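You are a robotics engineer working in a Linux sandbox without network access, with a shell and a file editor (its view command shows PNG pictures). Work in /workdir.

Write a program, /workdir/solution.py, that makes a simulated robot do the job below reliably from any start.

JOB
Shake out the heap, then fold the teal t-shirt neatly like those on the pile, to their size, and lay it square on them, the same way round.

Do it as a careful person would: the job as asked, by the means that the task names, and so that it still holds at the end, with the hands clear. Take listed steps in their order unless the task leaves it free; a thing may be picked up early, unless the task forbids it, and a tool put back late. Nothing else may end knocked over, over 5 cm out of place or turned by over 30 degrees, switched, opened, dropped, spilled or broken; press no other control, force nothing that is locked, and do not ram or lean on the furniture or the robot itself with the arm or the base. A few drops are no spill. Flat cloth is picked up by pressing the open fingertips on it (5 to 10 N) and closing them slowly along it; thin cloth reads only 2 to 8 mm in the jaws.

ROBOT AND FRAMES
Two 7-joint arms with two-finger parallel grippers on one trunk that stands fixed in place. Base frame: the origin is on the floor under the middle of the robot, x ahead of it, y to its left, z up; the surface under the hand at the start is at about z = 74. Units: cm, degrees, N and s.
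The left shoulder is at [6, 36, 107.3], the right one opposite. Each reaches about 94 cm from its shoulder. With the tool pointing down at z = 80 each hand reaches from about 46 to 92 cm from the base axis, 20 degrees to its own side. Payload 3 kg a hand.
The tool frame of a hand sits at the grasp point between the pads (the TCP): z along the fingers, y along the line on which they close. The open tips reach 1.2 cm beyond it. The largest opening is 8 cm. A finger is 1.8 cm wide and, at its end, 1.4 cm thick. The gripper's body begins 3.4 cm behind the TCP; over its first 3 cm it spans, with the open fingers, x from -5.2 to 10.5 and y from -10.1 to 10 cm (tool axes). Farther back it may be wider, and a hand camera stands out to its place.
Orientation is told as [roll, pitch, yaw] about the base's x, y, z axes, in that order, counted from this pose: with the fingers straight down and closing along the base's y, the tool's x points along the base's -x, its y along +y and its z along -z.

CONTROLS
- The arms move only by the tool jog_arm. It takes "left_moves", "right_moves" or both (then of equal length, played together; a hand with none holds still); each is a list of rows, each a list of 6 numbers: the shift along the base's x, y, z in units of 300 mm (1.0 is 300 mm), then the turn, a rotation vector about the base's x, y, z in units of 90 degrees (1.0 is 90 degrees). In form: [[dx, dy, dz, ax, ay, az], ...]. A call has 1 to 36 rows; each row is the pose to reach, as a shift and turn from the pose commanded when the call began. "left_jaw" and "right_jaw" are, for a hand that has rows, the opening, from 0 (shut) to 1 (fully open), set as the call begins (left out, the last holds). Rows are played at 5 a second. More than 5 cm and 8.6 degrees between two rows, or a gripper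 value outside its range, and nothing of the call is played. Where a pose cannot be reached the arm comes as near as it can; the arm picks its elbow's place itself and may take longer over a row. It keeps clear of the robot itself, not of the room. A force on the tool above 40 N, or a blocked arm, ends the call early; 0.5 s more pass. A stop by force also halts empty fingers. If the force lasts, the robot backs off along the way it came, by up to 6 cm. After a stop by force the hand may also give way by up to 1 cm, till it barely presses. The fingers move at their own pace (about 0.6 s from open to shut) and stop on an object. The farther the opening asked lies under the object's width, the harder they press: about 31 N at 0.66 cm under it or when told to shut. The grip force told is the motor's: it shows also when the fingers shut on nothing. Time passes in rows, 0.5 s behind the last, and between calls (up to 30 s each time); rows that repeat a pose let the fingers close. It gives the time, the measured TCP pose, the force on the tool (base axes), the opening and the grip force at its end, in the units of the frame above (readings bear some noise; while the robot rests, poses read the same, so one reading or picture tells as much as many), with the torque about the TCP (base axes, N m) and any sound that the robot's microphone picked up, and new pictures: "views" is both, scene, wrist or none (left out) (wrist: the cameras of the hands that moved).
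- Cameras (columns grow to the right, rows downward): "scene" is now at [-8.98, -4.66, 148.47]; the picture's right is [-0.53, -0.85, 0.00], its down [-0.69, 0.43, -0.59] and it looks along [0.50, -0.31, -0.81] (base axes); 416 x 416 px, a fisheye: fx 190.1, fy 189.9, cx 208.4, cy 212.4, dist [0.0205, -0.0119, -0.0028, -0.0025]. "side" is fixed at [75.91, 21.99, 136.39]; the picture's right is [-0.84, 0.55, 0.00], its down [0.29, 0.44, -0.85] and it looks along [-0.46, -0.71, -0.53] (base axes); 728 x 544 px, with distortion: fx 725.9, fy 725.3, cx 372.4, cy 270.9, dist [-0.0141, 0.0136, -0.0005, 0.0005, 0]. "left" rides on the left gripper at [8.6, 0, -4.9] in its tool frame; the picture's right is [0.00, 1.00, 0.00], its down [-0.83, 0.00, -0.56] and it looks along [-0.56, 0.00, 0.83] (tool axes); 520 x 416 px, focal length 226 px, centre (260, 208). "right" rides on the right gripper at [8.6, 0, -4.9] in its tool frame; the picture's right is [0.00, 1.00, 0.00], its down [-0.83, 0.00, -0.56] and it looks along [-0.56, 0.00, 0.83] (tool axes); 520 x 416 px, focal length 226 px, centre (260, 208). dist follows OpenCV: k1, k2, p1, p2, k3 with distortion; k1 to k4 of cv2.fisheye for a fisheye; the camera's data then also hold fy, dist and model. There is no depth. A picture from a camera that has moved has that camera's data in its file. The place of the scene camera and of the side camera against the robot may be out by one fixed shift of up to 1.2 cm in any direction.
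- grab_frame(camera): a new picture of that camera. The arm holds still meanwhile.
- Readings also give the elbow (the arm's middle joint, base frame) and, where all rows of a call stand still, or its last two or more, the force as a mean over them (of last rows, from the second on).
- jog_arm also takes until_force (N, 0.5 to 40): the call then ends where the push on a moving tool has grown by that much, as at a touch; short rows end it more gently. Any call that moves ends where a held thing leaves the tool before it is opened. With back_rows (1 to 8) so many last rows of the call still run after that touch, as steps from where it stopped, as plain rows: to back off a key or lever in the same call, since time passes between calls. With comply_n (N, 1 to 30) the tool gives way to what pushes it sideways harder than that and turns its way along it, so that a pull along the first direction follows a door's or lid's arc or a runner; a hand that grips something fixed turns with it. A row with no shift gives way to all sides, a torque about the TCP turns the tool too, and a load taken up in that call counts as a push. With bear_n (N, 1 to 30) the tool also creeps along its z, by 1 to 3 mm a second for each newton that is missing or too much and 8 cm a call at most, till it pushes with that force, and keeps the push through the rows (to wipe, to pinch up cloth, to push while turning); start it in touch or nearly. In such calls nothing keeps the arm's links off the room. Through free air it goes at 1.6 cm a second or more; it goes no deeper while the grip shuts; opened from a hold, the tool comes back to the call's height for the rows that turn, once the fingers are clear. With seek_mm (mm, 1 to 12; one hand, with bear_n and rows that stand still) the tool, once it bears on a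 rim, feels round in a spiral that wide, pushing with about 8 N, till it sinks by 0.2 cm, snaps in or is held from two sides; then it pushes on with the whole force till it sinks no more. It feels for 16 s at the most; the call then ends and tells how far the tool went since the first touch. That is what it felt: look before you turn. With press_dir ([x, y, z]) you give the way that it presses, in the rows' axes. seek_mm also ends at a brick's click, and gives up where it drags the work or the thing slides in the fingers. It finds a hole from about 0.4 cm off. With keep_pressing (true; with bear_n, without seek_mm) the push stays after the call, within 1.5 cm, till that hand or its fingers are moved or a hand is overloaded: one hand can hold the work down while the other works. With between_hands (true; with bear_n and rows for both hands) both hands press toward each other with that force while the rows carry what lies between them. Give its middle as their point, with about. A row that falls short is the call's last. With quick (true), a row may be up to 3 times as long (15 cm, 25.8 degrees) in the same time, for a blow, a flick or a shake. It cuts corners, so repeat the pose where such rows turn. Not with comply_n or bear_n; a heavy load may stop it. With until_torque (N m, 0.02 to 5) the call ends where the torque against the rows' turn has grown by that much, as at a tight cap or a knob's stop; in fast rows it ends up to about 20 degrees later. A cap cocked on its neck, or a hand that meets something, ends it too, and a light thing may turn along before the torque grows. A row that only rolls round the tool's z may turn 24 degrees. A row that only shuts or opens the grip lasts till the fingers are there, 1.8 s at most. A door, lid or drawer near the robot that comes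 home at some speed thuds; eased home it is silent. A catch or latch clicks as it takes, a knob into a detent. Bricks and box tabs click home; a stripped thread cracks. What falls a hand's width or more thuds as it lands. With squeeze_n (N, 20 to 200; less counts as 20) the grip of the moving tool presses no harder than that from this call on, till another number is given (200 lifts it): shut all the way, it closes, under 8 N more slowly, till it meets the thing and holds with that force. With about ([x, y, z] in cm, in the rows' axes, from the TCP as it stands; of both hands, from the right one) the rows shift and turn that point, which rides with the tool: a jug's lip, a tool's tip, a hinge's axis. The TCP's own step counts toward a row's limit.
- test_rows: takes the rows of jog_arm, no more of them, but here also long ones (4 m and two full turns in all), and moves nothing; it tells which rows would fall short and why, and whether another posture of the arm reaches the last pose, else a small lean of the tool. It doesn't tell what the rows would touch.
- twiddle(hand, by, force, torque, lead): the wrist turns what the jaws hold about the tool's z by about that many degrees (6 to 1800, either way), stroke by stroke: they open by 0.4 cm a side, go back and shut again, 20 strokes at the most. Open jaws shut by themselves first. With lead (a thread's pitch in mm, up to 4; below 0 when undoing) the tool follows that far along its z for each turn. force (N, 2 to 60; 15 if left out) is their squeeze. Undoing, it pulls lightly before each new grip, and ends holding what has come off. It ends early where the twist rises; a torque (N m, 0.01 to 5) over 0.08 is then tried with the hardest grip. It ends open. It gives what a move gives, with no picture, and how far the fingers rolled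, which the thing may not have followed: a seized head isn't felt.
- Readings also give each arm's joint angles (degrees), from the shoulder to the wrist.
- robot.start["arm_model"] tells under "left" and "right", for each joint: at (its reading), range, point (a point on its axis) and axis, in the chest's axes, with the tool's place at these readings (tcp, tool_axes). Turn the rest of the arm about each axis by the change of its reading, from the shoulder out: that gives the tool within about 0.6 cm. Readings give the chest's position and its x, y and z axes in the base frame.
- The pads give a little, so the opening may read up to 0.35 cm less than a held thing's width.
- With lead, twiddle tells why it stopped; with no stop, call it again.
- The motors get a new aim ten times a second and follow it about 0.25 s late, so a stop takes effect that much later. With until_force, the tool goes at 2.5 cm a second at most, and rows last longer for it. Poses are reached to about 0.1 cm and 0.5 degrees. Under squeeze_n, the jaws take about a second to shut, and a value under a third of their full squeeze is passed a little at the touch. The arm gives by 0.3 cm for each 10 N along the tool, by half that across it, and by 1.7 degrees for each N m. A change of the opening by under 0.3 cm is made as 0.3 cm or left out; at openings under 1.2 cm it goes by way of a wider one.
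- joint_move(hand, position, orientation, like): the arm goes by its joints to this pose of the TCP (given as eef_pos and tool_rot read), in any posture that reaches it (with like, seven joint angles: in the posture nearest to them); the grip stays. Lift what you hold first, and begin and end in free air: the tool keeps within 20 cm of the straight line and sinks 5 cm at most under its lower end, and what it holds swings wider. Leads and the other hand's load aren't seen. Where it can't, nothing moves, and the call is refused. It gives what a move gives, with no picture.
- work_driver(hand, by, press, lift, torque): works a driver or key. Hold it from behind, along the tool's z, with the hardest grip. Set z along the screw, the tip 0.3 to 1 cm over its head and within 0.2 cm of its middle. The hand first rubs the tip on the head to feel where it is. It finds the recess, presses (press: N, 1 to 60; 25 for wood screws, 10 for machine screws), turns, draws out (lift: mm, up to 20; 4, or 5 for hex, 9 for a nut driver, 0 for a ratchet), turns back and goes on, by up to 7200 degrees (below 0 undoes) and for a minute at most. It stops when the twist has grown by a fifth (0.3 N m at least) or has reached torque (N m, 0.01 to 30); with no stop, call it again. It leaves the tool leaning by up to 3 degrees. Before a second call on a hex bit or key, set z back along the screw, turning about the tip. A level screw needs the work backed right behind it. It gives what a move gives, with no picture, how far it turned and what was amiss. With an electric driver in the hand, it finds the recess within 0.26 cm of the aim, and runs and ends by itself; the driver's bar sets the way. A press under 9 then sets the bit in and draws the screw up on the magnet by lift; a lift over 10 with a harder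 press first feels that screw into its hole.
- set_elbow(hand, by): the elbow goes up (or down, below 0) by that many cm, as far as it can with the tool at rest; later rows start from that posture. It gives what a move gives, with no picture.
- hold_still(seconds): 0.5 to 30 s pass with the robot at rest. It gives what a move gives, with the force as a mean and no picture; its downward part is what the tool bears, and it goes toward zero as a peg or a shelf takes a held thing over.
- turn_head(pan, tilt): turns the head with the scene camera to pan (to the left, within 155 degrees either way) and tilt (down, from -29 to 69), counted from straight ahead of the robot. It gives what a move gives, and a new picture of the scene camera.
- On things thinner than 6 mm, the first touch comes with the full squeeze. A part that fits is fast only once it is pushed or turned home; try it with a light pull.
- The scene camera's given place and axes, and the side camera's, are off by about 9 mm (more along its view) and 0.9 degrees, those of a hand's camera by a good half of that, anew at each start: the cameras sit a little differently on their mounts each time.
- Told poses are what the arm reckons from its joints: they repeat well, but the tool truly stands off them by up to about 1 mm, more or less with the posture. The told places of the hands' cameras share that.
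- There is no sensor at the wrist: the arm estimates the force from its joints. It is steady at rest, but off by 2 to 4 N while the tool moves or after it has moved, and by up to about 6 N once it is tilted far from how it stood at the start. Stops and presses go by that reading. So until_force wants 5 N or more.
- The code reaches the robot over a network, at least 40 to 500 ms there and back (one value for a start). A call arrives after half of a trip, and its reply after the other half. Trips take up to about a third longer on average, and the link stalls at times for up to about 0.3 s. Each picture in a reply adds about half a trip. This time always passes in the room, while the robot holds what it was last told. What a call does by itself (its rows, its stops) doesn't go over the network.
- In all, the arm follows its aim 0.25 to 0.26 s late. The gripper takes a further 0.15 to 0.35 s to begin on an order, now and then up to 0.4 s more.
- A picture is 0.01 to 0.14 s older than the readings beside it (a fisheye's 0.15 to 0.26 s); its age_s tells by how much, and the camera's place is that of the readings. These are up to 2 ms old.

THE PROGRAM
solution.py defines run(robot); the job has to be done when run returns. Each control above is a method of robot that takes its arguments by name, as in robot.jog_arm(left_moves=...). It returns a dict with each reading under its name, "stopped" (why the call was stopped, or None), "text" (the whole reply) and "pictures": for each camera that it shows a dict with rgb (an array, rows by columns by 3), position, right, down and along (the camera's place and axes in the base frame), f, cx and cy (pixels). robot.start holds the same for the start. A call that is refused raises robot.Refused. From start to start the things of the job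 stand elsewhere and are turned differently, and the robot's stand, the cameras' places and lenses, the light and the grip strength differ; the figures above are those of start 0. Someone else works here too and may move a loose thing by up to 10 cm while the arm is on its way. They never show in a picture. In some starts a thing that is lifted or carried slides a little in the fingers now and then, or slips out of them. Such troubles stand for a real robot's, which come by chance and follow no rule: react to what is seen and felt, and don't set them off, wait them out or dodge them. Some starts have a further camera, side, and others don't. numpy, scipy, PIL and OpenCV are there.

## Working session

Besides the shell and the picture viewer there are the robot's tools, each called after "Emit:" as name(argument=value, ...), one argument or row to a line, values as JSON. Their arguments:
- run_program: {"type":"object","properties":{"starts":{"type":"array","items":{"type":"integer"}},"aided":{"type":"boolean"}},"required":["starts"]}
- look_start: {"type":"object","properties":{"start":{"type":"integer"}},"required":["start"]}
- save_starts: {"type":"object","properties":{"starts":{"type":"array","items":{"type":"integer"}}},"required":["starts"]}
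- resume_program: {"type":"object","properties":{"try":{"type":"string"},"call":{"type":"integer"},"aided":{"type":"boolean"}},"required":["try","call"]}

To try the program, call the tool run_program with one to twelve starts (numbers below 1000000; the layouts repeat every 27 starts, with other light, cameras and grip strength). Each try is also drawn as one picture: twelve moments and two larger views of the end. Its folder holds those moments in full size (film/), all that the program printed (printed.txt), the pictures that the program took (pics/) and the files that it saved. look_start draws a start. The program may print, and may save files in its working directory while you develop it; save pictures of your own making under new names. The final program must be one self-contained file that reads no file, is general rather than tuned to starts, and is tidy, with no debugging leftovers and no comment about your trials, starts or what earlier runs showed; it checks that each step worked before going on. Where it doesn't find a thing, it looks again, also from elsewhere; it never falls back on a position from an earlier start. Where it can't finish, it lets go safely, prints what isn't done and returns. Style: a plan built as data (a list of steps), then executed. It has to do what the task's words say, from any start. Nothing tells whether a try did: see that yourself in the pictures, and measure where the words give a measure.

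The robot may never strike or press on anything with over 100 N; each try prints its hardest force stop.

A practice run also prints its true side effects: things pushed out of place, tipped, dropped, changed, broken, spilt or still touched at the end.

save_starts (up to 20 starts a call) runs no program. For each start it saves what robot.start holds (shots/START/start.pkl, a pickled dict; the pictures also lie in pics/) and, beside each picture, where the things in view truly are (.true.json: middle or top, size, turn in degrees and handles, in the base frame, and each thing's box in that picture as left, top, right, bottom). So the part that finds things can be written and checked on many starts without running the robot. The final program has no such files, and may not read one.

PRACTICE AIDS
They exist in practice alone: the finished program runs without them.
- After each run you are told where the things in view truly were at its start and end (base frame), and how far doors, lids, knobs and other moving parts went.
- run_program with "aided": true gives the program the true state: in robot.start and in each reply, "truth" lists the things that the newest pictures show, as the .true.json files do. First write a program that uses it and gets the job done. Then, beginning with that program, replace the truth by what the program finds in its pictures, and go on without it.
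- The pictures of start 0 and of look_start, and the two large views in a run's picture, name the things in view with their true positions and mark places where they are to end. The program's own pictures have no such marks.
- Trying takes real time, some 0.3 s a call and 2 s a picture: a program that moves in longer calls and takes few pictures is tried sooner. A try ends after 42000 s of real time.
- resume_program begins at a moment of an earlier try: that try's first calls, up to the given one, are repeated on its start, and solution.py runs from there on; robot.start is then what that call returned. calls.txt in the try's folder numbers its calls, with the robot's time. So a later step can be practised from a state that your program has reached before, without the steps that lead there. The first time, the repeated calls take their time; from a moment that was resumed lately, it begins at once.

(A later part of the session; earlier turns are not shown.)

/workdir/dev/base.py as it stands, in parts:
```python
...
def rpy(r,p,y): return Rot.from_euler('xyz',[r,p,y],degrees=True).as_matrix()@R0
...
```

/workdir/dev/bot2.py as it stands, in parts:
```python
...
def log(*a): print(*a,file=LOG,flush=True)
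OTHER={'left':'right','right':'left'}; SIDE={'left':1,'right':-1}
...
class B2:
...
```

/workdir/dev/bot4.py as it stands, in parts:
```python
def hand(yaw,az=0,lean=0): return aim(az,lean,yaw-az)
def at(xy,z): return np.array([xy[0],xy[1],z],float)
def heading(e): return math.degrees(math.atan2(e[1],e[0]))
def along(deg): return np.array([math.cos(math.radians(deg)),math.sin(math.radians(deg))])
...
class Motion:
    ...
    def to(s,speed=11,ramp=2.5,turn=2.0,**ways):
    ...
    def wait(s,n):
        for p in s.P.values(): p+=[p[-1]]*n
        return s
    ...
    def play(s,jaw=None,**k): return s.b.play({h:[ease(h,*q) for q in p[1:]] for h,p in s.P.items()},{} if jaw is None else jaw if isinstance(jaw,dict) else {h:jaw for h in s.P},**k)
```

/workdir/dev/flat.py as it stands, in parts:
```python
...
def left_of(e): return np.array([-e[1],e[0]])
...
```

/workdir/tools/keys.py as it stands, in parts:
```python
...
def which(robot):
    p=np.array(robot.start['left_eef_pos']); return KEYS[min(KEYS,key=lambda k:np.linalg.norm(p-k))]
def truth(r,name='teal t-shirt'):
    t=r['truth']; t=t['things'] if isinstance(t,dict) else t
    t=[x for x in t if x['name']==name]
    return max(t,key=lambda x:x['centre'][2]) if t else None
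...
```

View /tmp/m34.png

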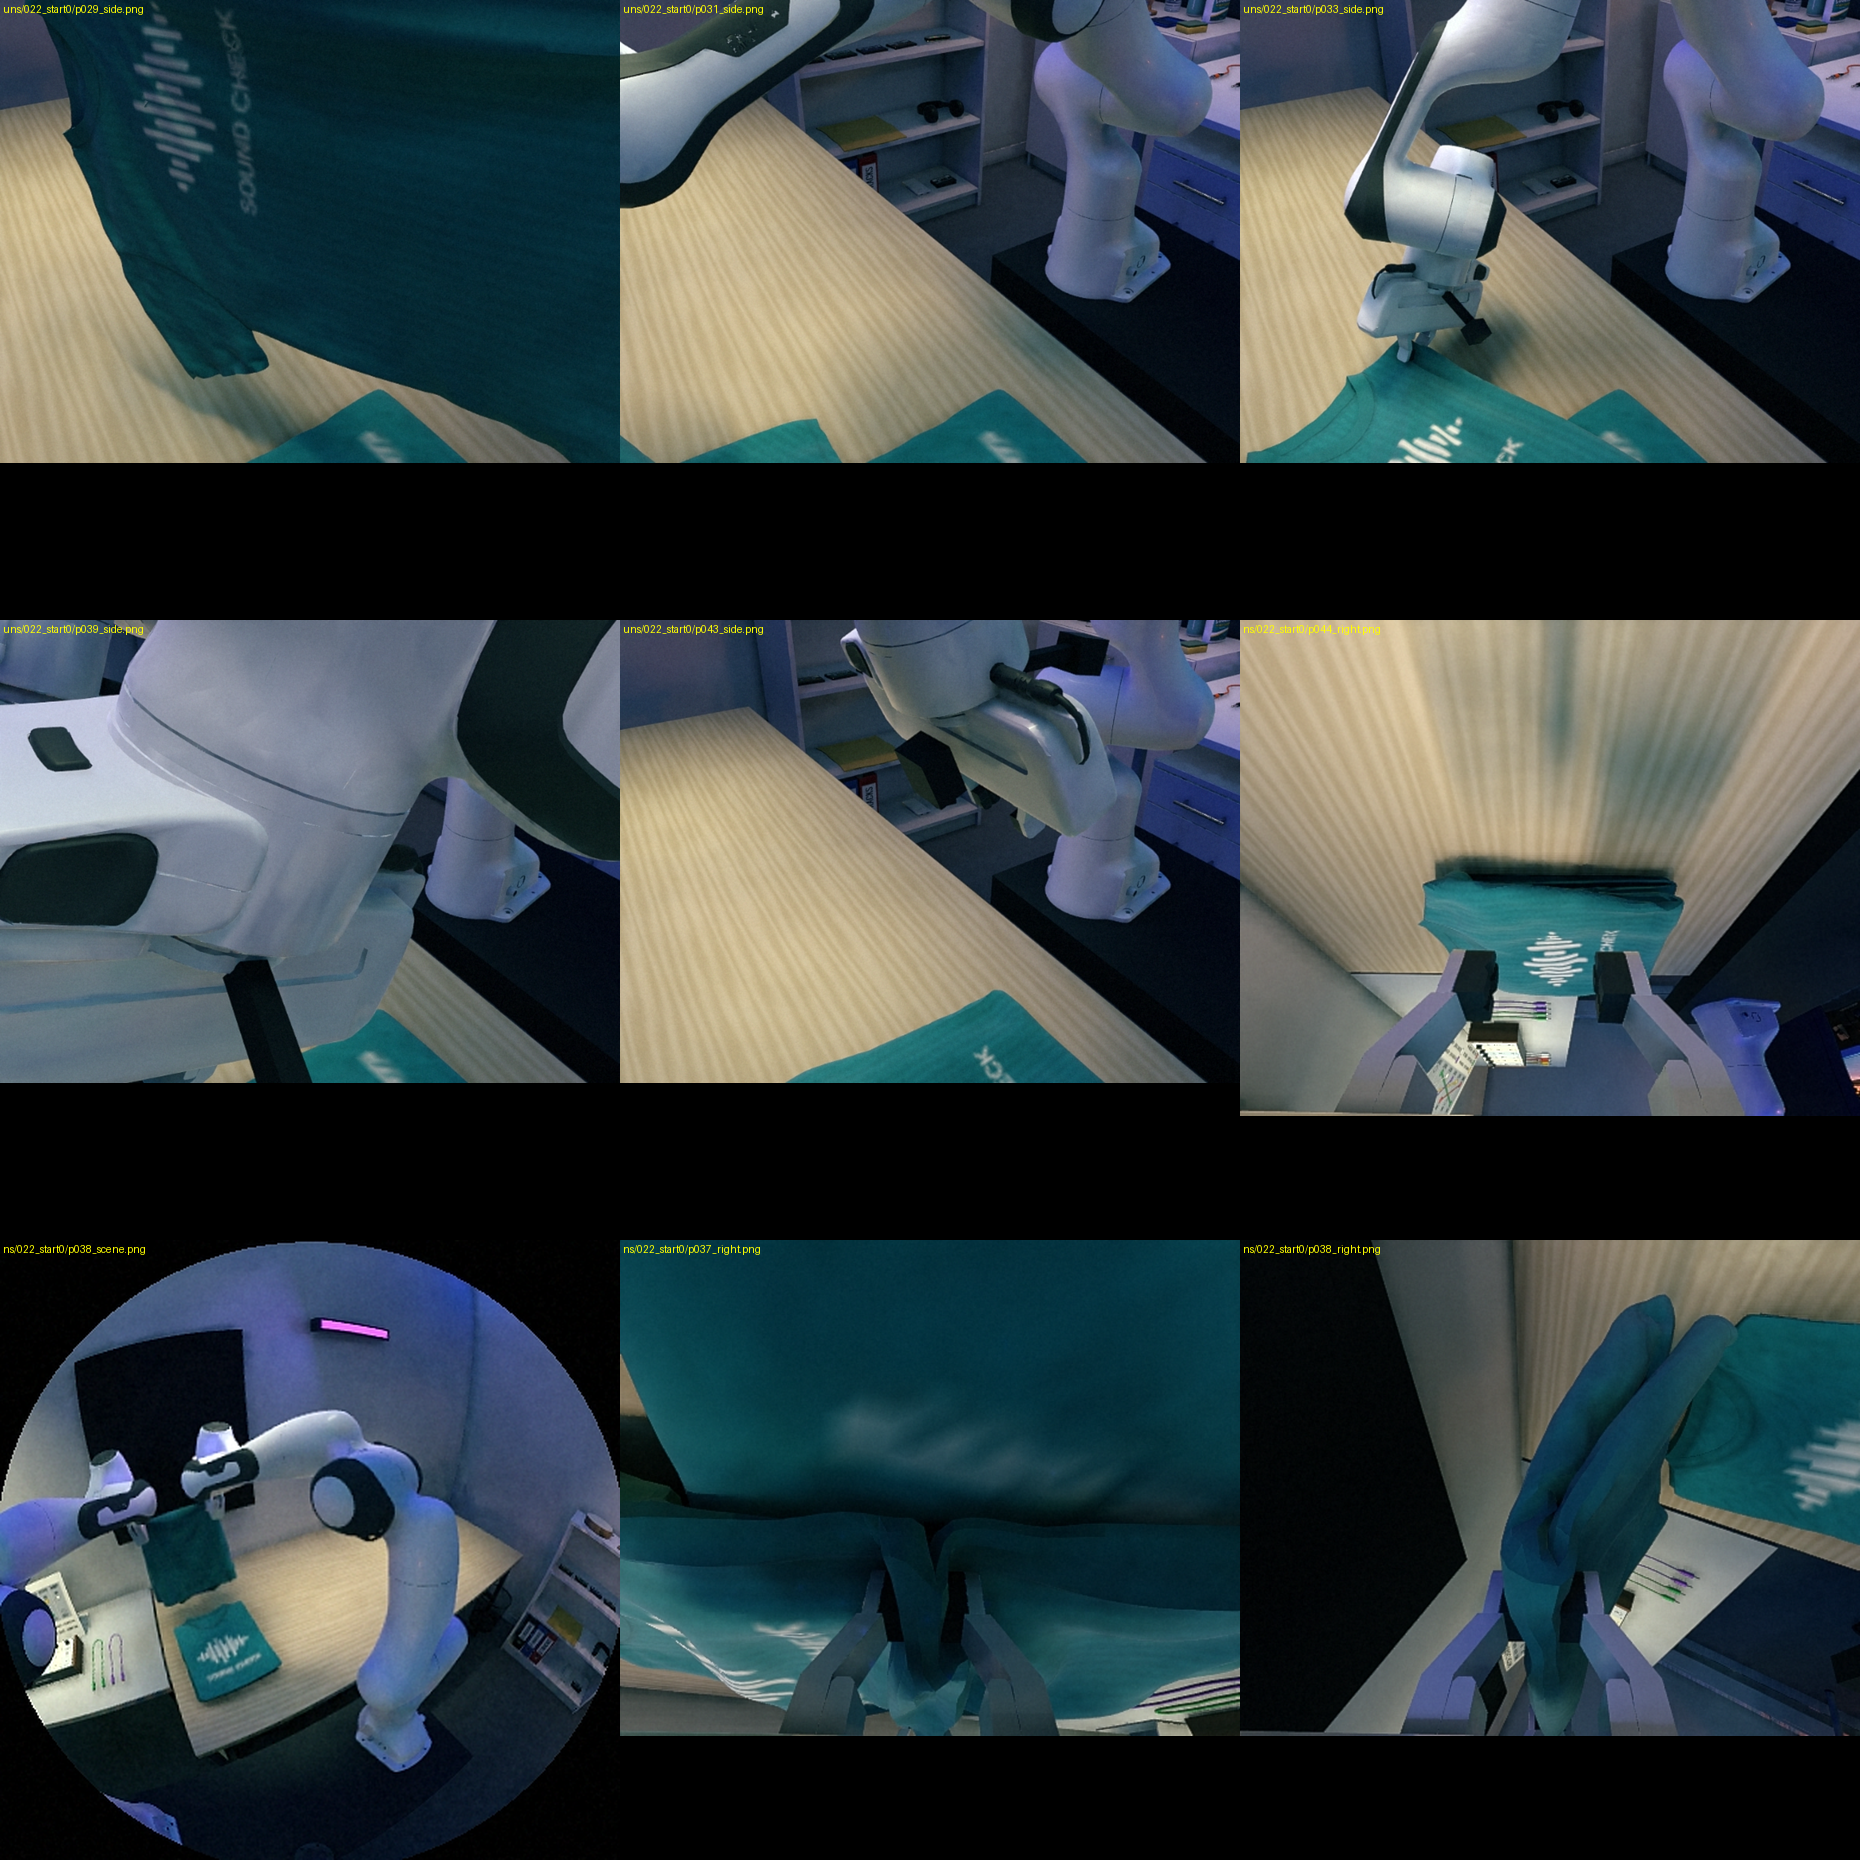

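View /workdir/runs/022_start0/film.png

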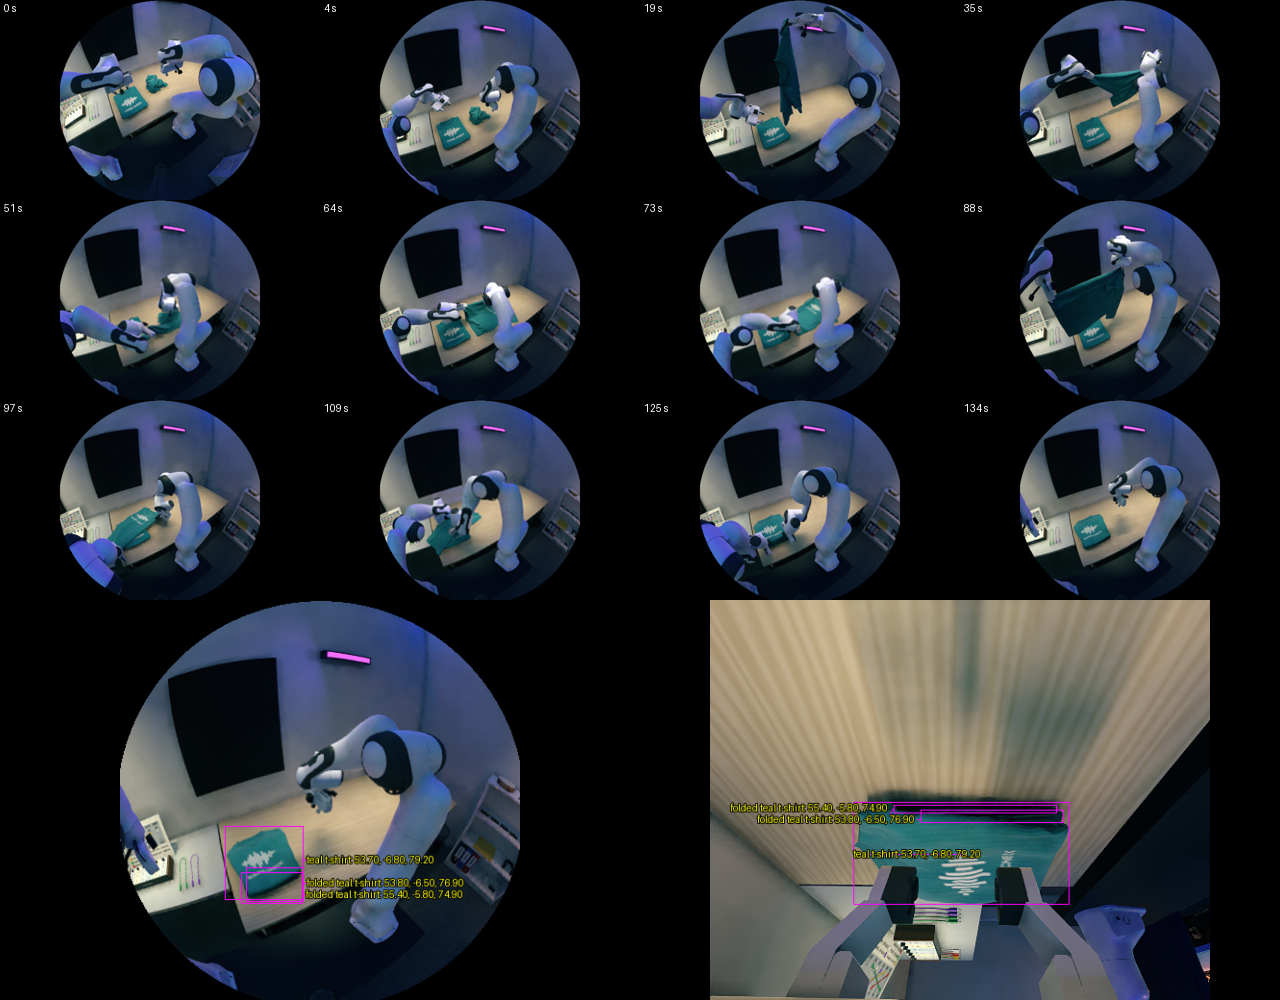

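```bash
cd /workdir; for k in 0 2 3 5 6 8 1 11 12 17 15 9; do echo "== $k"; grep -E '^(L |MISS|NOT|span|hem hangs|collar|corner|shoulder|edge|tips|aim|diag)|short' runs/022_start$k/log.txt | python3 -c "
import sys,re
for l in sys.stdin:
    l=re.sub(r'(\d+\.\d)\d+',r'\1',l.strip()); l=re.sub(r'\s+',' ',l).replace('array','').replace('out of reach, approached as far as the arm can','')
    print(l[:130],end=' ; ')
print()"; done
```

```text
== 0
tips [([ 39.1, -21.6, 90.8])] ; aim [ 39.1 -21.6 90.6] ; MISS air ; L 71.9 ; collar [ 47.7 -73.4] -46.3 0.4 truth [ 46.1 -75.6] -48.4 ; edge 4.9 ; span 52.3 55.6 pull 4.1 -3.7 ; hem hangs 45.6 sleeve 53.5 ; diag 66.5 ; collar [ 62.7 -88.0] -78.6 0.2 truth [ 64.2 -88.7] -85.8 ; corner [ 35. -26.7] 2.9 -94.6 truth [ 35.4 -27.1] ; shoulder 7.3 A [ 47.6 -84.7] C [ 45.3 -28.5] ; span 55.8 60.8 pull 1.5 -0.9 ; collar at 35.5 lateral 2.1 ; 
== 2
tips [([ 39.9, -25. , 90. ])] ; aim [ 39.9 -25. 90. ] ; L 72.2 ; collar [ 46.8 -74.4] -48.3 0.3 truth [ 47.3 -74.4 ] -48.7 ; edge 4.7 ; span 52.2 57.0 pull 3.4 -3.6 ; hem hangs 41.6 sleeve 51.3 ; diag 68.4 ; collar [ 66.2 -93.9] -70.8 0.2 truth [ 67.2 -94.4] -79.9 ; corner [ 30.5 -35. ] 14.7 -80.5 truth [ 31.2 -34.5] ; shoulder 6.9 A [ 50.7 -92.6] C [ 40.9 -34.6] ; span 58.1 62.7 pull 6.2 -3.1 ; collar at 35.0 lateral 0.8 ; 
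== 3
tips [([ 36.3, -21.9, 90.2])] ; aim [ 36.3 -21.9 90.1] ; L 72.6 ; collar [ 48.1 -75.2] -50.8 0.3 truth [ 47.7 -75.7 ] -49.1 ; edge 4.4 ; span 52.4 57.3 pull 1.1 -2.0 ; hem hangs 40.3 sleeve 52.0 ; diag 67.5 ; collar [ 64.7 -89.7] -72.9 0.2 truth [ 65.4 -89.9 ] -82.6 ; corner [ 31. -30.] 11.5 -81.7 truth [ 32.7 -29.1] ; shoulder 7.2 A [ 49.2 -87.8] C [ 41.4 -30.2] ; span 57.6 62.4 pull 4.4 -5.2 ; collar at 34.9 lateral 1.7 ; 
== 5
tips [([ 36.3, -27.6, 89.3])] ; aim [ 36.3 -27.6 89.3] ; MISS air ; L 71.3 ; collar [ 48.5 -72.0] -45.0 0.3 truth [ 47.5 -72.2] -44.2 ; edge 4.8 ; span 50.8 54.2 pull 7.1 -6.9 ; hem hangs 45.7 sleeve 55.6 ; diag 63.7 ; collar [ 66.8 -82.0 ] -60.7 0.2 truth [ 66.7 -81.7] -80.3 ; corner [ 35.5 -38.5] 94.3 -87.6 truth [ 33.6 -25.5] ; 
== 6
tips [([ 37.2, -27.3, 91.8])] ; aim [ 37.2 -27.3 91.5] ; L 70.8 ; collar [ 48.4 -75.2] -49.1 0.3 truth [ 47.6 -75.4] -49.9 ; edge 5.0 ; span 52.2 57.2 pull 2.1 -2.4 ; hem hangs 40.6 sleeve 52.5 ; diag 67.5 ; collar [ 65.2 -90.5] -72.0 0.2 truth [ 65.8 -89.7 ] -81.6 ; corner [ 31. -30.2] 13.3 -81.7 truth [ 32. -29.5] ; shoulder 7.1 A [ 49.8 -88.9] C [ 41.4 -30.1] ; span 58.7 62.3 pull 1.1 -1.6 ; collar at 34.0 lateral 1.3 ; 
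== 8
tips [([ 38.4, -25.4, 90.4])] ; aim [ 38.4 -25.4 90.3] ; L 73.1 ; collar [ 58.4 -66.1] -32.8 0.4 truth [ 48.2 -76.9] -50.0 ; edge 5.2 ; span 52.3 57.2 pull 0.7 -3.3 ; hem hangs 41.5 sleeve 52.8 ; diag 68.4 ; collar [ 64.8 -93.2] -73.2 0.2 truth [ 64.9 -94.0] -82.1 ; corner [ 30. -32.2] 11.5 -81.7 truth [ 31.2 -32.7] ; shoulder 6.7 A [ 49.4 -91.2] C [ 40.4 -32.4] ; span 58.5 63.4 pull 3.7 -5.1 ; collar at 32.3 lateral 4.3 ; 
== 1
tips [([ 38.9, -25.2, 89.2])] ; aim [ 38.9 -25.2 89.3] ; L 73.0 ; collar [ 48.2 -74.8] -47.0 0.3 truth [ 47.5 -74.4] -47.5 ; edge 5.0 ; MISS ['right'] ; span 52.3 57.0 pull 5.2 -5.5 ; hem hangs 41.5 sleeve 51.7 ; diag 68.4 ; collar [ 65.6 -93.1] -76.7 0.2 truth [ 66.0 -92.7] -82.8 ; corner [ 33. -32.2] 13.3 -82.8 truth [ 33. -31.] ; shoulder 7.2 A [ 50.3 -90.2] C [ 43.4 -32.1] ; span 58.0 62.2 pull 3.4 -5.3 ; collar at 33.4 lateral 0.5 ; 
== 11
tips [([ 38.7, -22.9, 90.2])] ; aim [ 38.7 -22.9 90.1] ; L 72.2 ; collar [ 49.0 -75.1] -48.4 0.3 truth [ 48.4 -75.0 ] -48.7 ; edge 4.8 ; span 52.3 57.1 pull 3.6 -4.3 ; hem hangs 41.5 sleeve 52.1 ; diag 67.2 ; collar [ 66.7 -92.9] -70.7 0.2 truth [ 66.7 -92.3] -80.5 ; corner [ 31. -34.5] 17.5 -79.3 truth [ 32. -33.] ; shoulder 6.8 A [ 51.2 -91.6] C [ 41.4 -33.6] ; span 58.0 62.8 pull 4.4 -4.8 ; collar at 34.3 lateral 0.6 ; MISS ['right'] ; 
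== 12
tips [([ 38.8, -25.2, 90.7])] ; aim [ 38.8 -25.2 90.6] ; L 72.7 ; collar [ 51.4 -78.0] -50.7 0.3 truth [ 50.6 -78.5] -47.7 ; edge 4.4 ; ['left hand : row 5 (row 5: the arm would meet the other arm; short by 5.6 cm and 6.0 degrees)'] ; span 49.6 54.7 pull -1.0 -3.4 ; hem hangs 38.0 sleeve 37.6 ; diag 63.0 ; collar [ 79.9 -88.6] -54.9 0.2 truth [ 66.1 -95.3] -89.5 ; corner [ 34. -36.5] 13.3 -80.5 truth [ 42.6 -35.2] ; 
== 17
tips [([ 37.1, -27.1, 89. ])] ; aim [ 37.1 -27.1 88.9] ; L 73.5 ; collar [ 48.3 -78.3 ] -48.9 0.2 truth [ 48.1 -78.3] -47.8 ; edge 4.7 ; span 50.9 55.9 pull 0.4 -0.2 ; hem hangs 42.1 sleeve 54.6 ; diag 67.4 ; collar [ 65.6 -92.0] -72.3 0.2 truth [ 66.0 -92.0] -81.7 ; corner [ 30.5 -34. ] 14.7 -80.5 truth [ 32.4 -31.8] ; shoulder 6.6 A [ 50.1 -90.3] C [ 40.9 -33.6] ; span 56.3 60.5 pull 2.1 -2.7 ; collar at 34.5 lateral 0.4 ; 
== 15
tips [([ 37.9, -23.7, 90.3])] ; aim [ 37.9 -23.7 90.4] ; L 72.0 ; collar [ 47.6 -73.5] -45.6 0.3 truth [ 47.6 -73.9] -44.5 ; edge 4.8 ; span 52.2 56.6 pull 6.8 -2.8 ; hem hangs 41.4 sleeve 51.6 ; diag 67.8 ; collar [ 64.8 -94.6 ] -73.8 0.2 truth [ 65.8 -94.7] -81.3 ; corner [ 30.2 -34.7] 13.3 -81.7 truth [ 31.6 -34.4] ; shoulder 7.2 A [ 49.5 -92.5] C [ 40.7 -34.6] ; span 58.1 62.9 pull 5.2 -3.3 ; collar at 34.9 lateral 1.5 ; 
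== 9
tips [([ 38.5, -22.7, 90.1])] ; aim [ 38.5 -22.7 90.1] ; L 72.2 ; collar [ 46.9 -74.4] -49.2 0.3 truth [ 47.0 -75.3] -47.4 ; edge 4.9 ; span 53.5 58.5 pull 2.1 -5.0 ; hem hangs 39.7 sleeve 48.3 ; ['left hand : row 2 (row 2: the arm would meet the other arm; short by 2.4 cm and 0.0 degrees)'] ; diag 60.1 ; collar [ 41.0 -101.8] -68.7 0.7 truth [ 35.4 -101.7] -107.2 ; corner [ 30.2 -40. ] -35.3 -104.3 truth [ 31.6 -40.1] ; shoulder None A [ 23.8 -91.4] C [ 37.2 -47.7] ; ['left hand : row 6 (row 6: the arm is stretched; short by 1.0 cm and 1.0 degrees)'] ; NOT THERE ; ['left hand : row 1 (row 1: the arm is stretched; short by 0.8 cm and 1.0 degrees)'] ; 
```

View /tmp/m31.png

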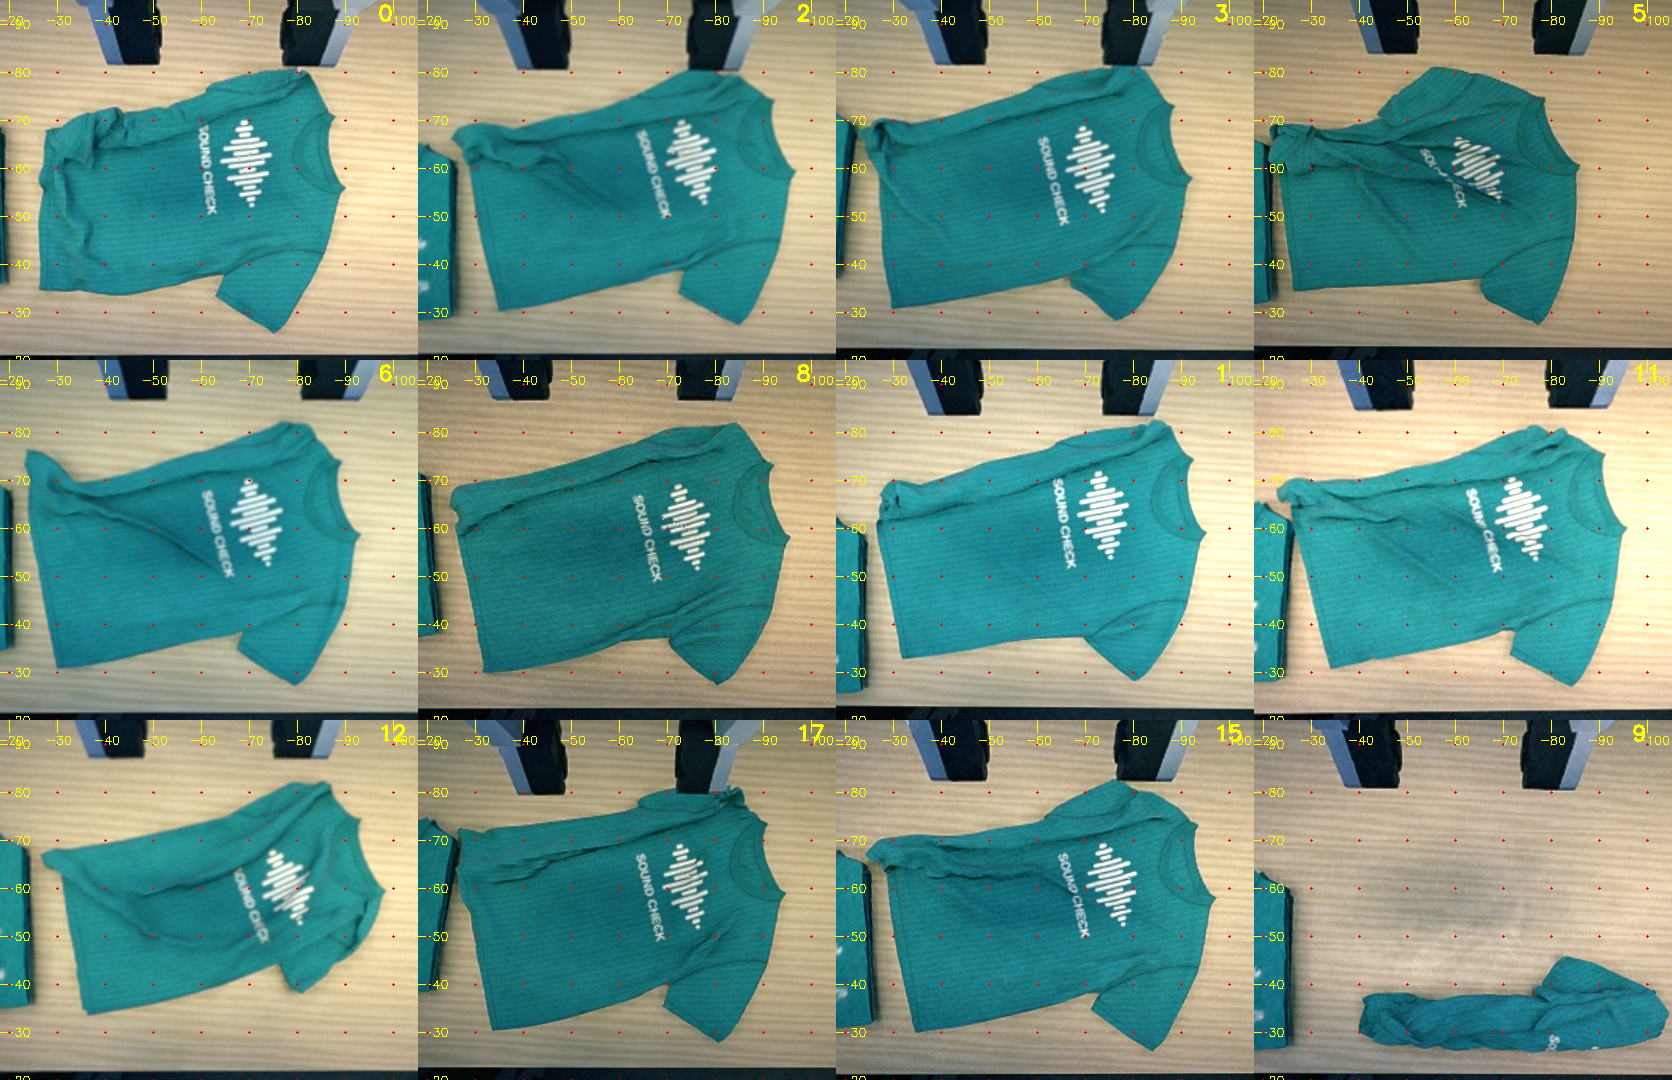

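View /tmp/m33.png

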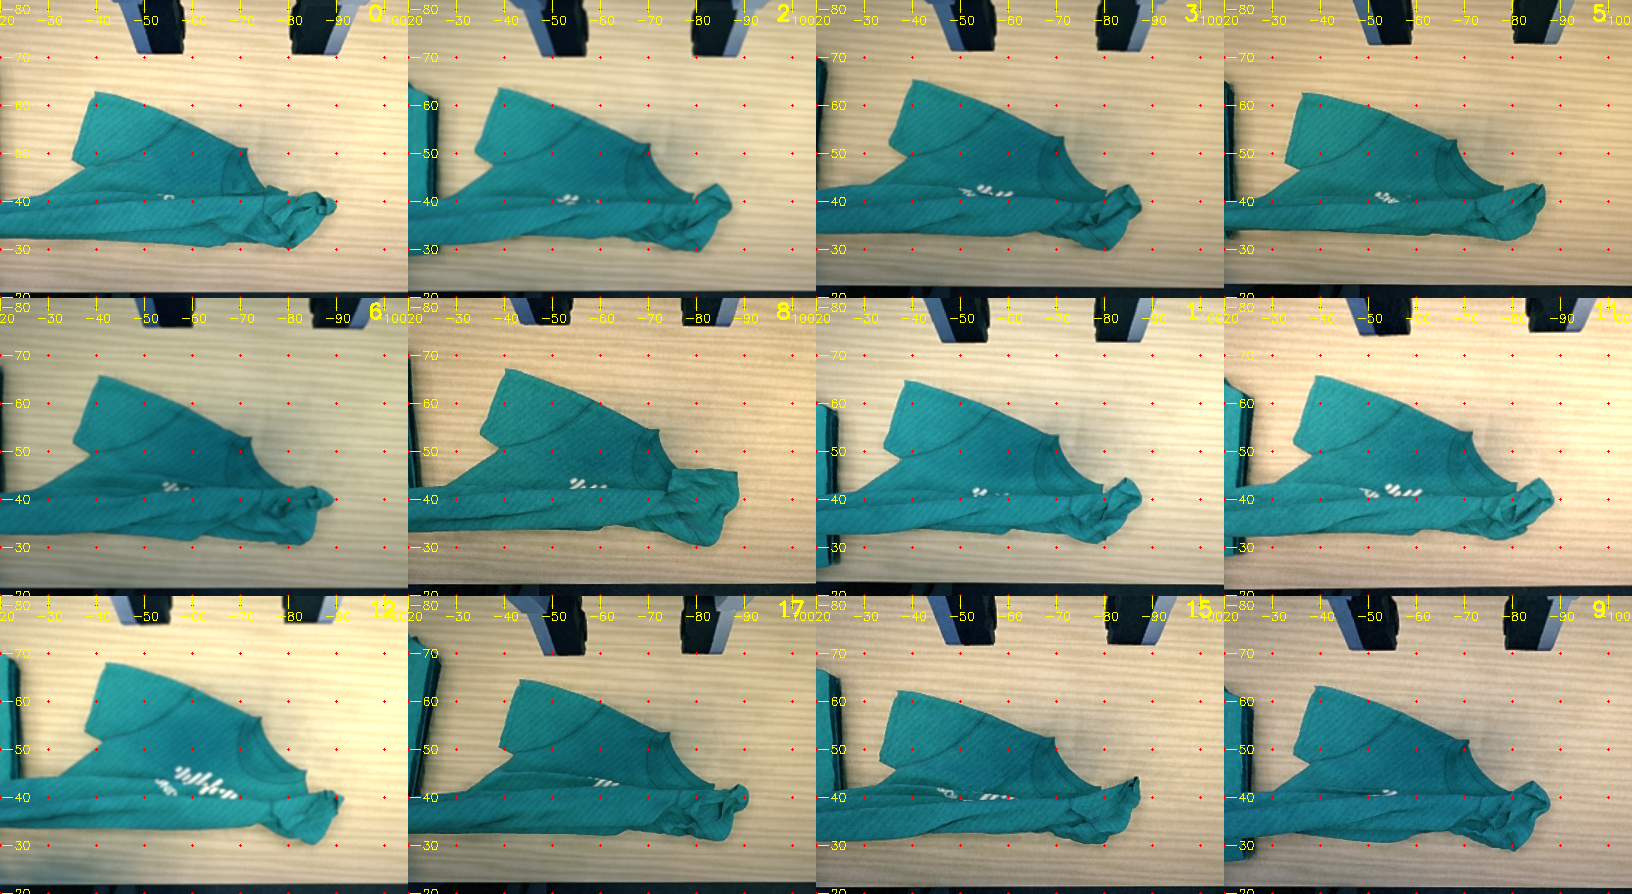

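```bash
cd /workdir; cat > dev/k2.py <<'EOF'
def run(robot):
    try:
        b=B2(robot); k=which(robot)
        t=truth(robot.start,'folded teal t-shirt'); o,e,top=np.array(t['centre'][:2]),along(t['yaw']+90),77.8
        Motion(b).to(left=([46,0,120],rpy(0,24,0)),right=([52,-48,126],rpy(0,24,0))).wait(1).play(jaw=1,views='both',tag='survey')
        Motion(b).to(left=([o[0]-1,o[1],116],rpy(0,24,0)),right=([54,-50,112],rpy(0,24,0))).wait(1).play(jaw=1,views='both',tag='close')
        Motion(b).to(left=([40,25,116],rpy(0,24,0)),right=([o[0]-1,o[1]-8,122],rpy(0,24,0))).wait(1).play(jaw=1,views='wrist',tag='pile right')
        w=left_of(e); a=heading(e); as_=-68; es=along(as_); ws=left_of(es); os_=np.array([min(o[0]+2,55.5),o[1]])+3*es
        for half,out in [(9,12),(8,15),(7,18),(6,22),(7,14)]:
            log('HALF',half,out)
            def R(h,a,lean): return Rot.from_rotvec(at(along(a+90),0)*math.radians(-lean)).as_matrix()@hand(a-SIDE[h]*90,a-SIDE[h]*90,out)
            s=-1.5
            Motion(b).to(left=[(at(os_+s*es+(half+6)*ws+[0,8],104),R('left',as_,0)),(at(os_+s*es+half*ws,92),None),(at(os_+s*es+half*ws,top+4),None)],
                 right=[(at(os_+s*es-half*ws+[0,-8],108),R('right',as_,0)),(at(os_+s*es-half*ws,92),None),(at(os_+s*es-half*ws,top+4),None)]).play(tag='near')
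            def both(s,h,lean,a1=a): return {k:(at(o+s*e+SIDE[k]*half*along(a1+90),top+h),R(k,a1,lean)) for k in OTHER}
            def turn(s,h,lean):
                W=[both(s*u,h*(0.7+0.3*u),lean*u,as_+(a-as_)*u) for u in (0,.33,.67,1)]; return {k:[q[k] for q in W] for k in OTHER}
            W=34.4
            Motion(b).to(speed=7,ramp=5,**turn(20.6,W+4,25)).play(tag='hang')
            end=float(np.interp(o[0],[44,54],[-5,25]))
            Motion(b).to(speed=4.5,ramp=3,**{k:[both(18.6,W-1,25)[k],both(18.6-W+0.2,4.5,end)[k]] for k in OTHER}).play(tag='lay')
            Motion(b).to(left=([45,15,108],hand(-100)),right=([45,-30,108],hand(0))).play(tag='up')
    except Exception:
        import traceback; log(traceback.format_exc()); print('EXC')
EOF
./mk.sh dev/base.py dev/kin.py dev/keys.py dev/bot2.py dev/bot4.py dev/tips.py dev/flat.py dev/k2.py; python tools/fake.py 0 2 17 >/dev/null; grep -cE 'SHORT' /tmp/dry/log.txt; grep -E 'SHORT|Error' /tmp/dry/log.txt | head
```

```text
86
   SHORT right [ 40. -20.  88.] 1.2 3 [ 54.  -1. -12. 165.  66.  -8. -98.]
   SHORT left [ 57. -10. 116.] 0.9 1 [ 33.  49.  11.  31.   8. 118.  44.]
   SHORT left [ 57. -10. 116.] 0.9 1 [ 32.  49.  13.  31.   7. 117.  45.]
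   SHORT right [ 44. -25.  99.] 3.6 10 [ -58.    7.   83.  129.  160.  -32. -171.]
   SHORT right [ 44. -28. 104.] 9.1 25 [ -72.   12.   94.  121.  162.  -32. -162.]
   SHORT right [ 45. -29. 107.] 12.6 35 [ -76.   15.   97.  115.  162.  -32. -155.]
   SHORT right [ 45. -30. 108.] 13.8 39 [ -77.   16.   98.  113.  163.  -32. -153.]
   SHORT right [ 46. -29. 108.] 12.8 36 [ -76.   15.   98.  113.  162.  -32. -155.]
   SHORT right [ 47. -27. 108.] 10.9 30 [ -73.   14.   97.  113.  162.  -32. -158.]
   SHORT right [ 48. -24. 108.] 8.5 24 [ -70.   13.   95.  114.  162.  -32. -162.]
```

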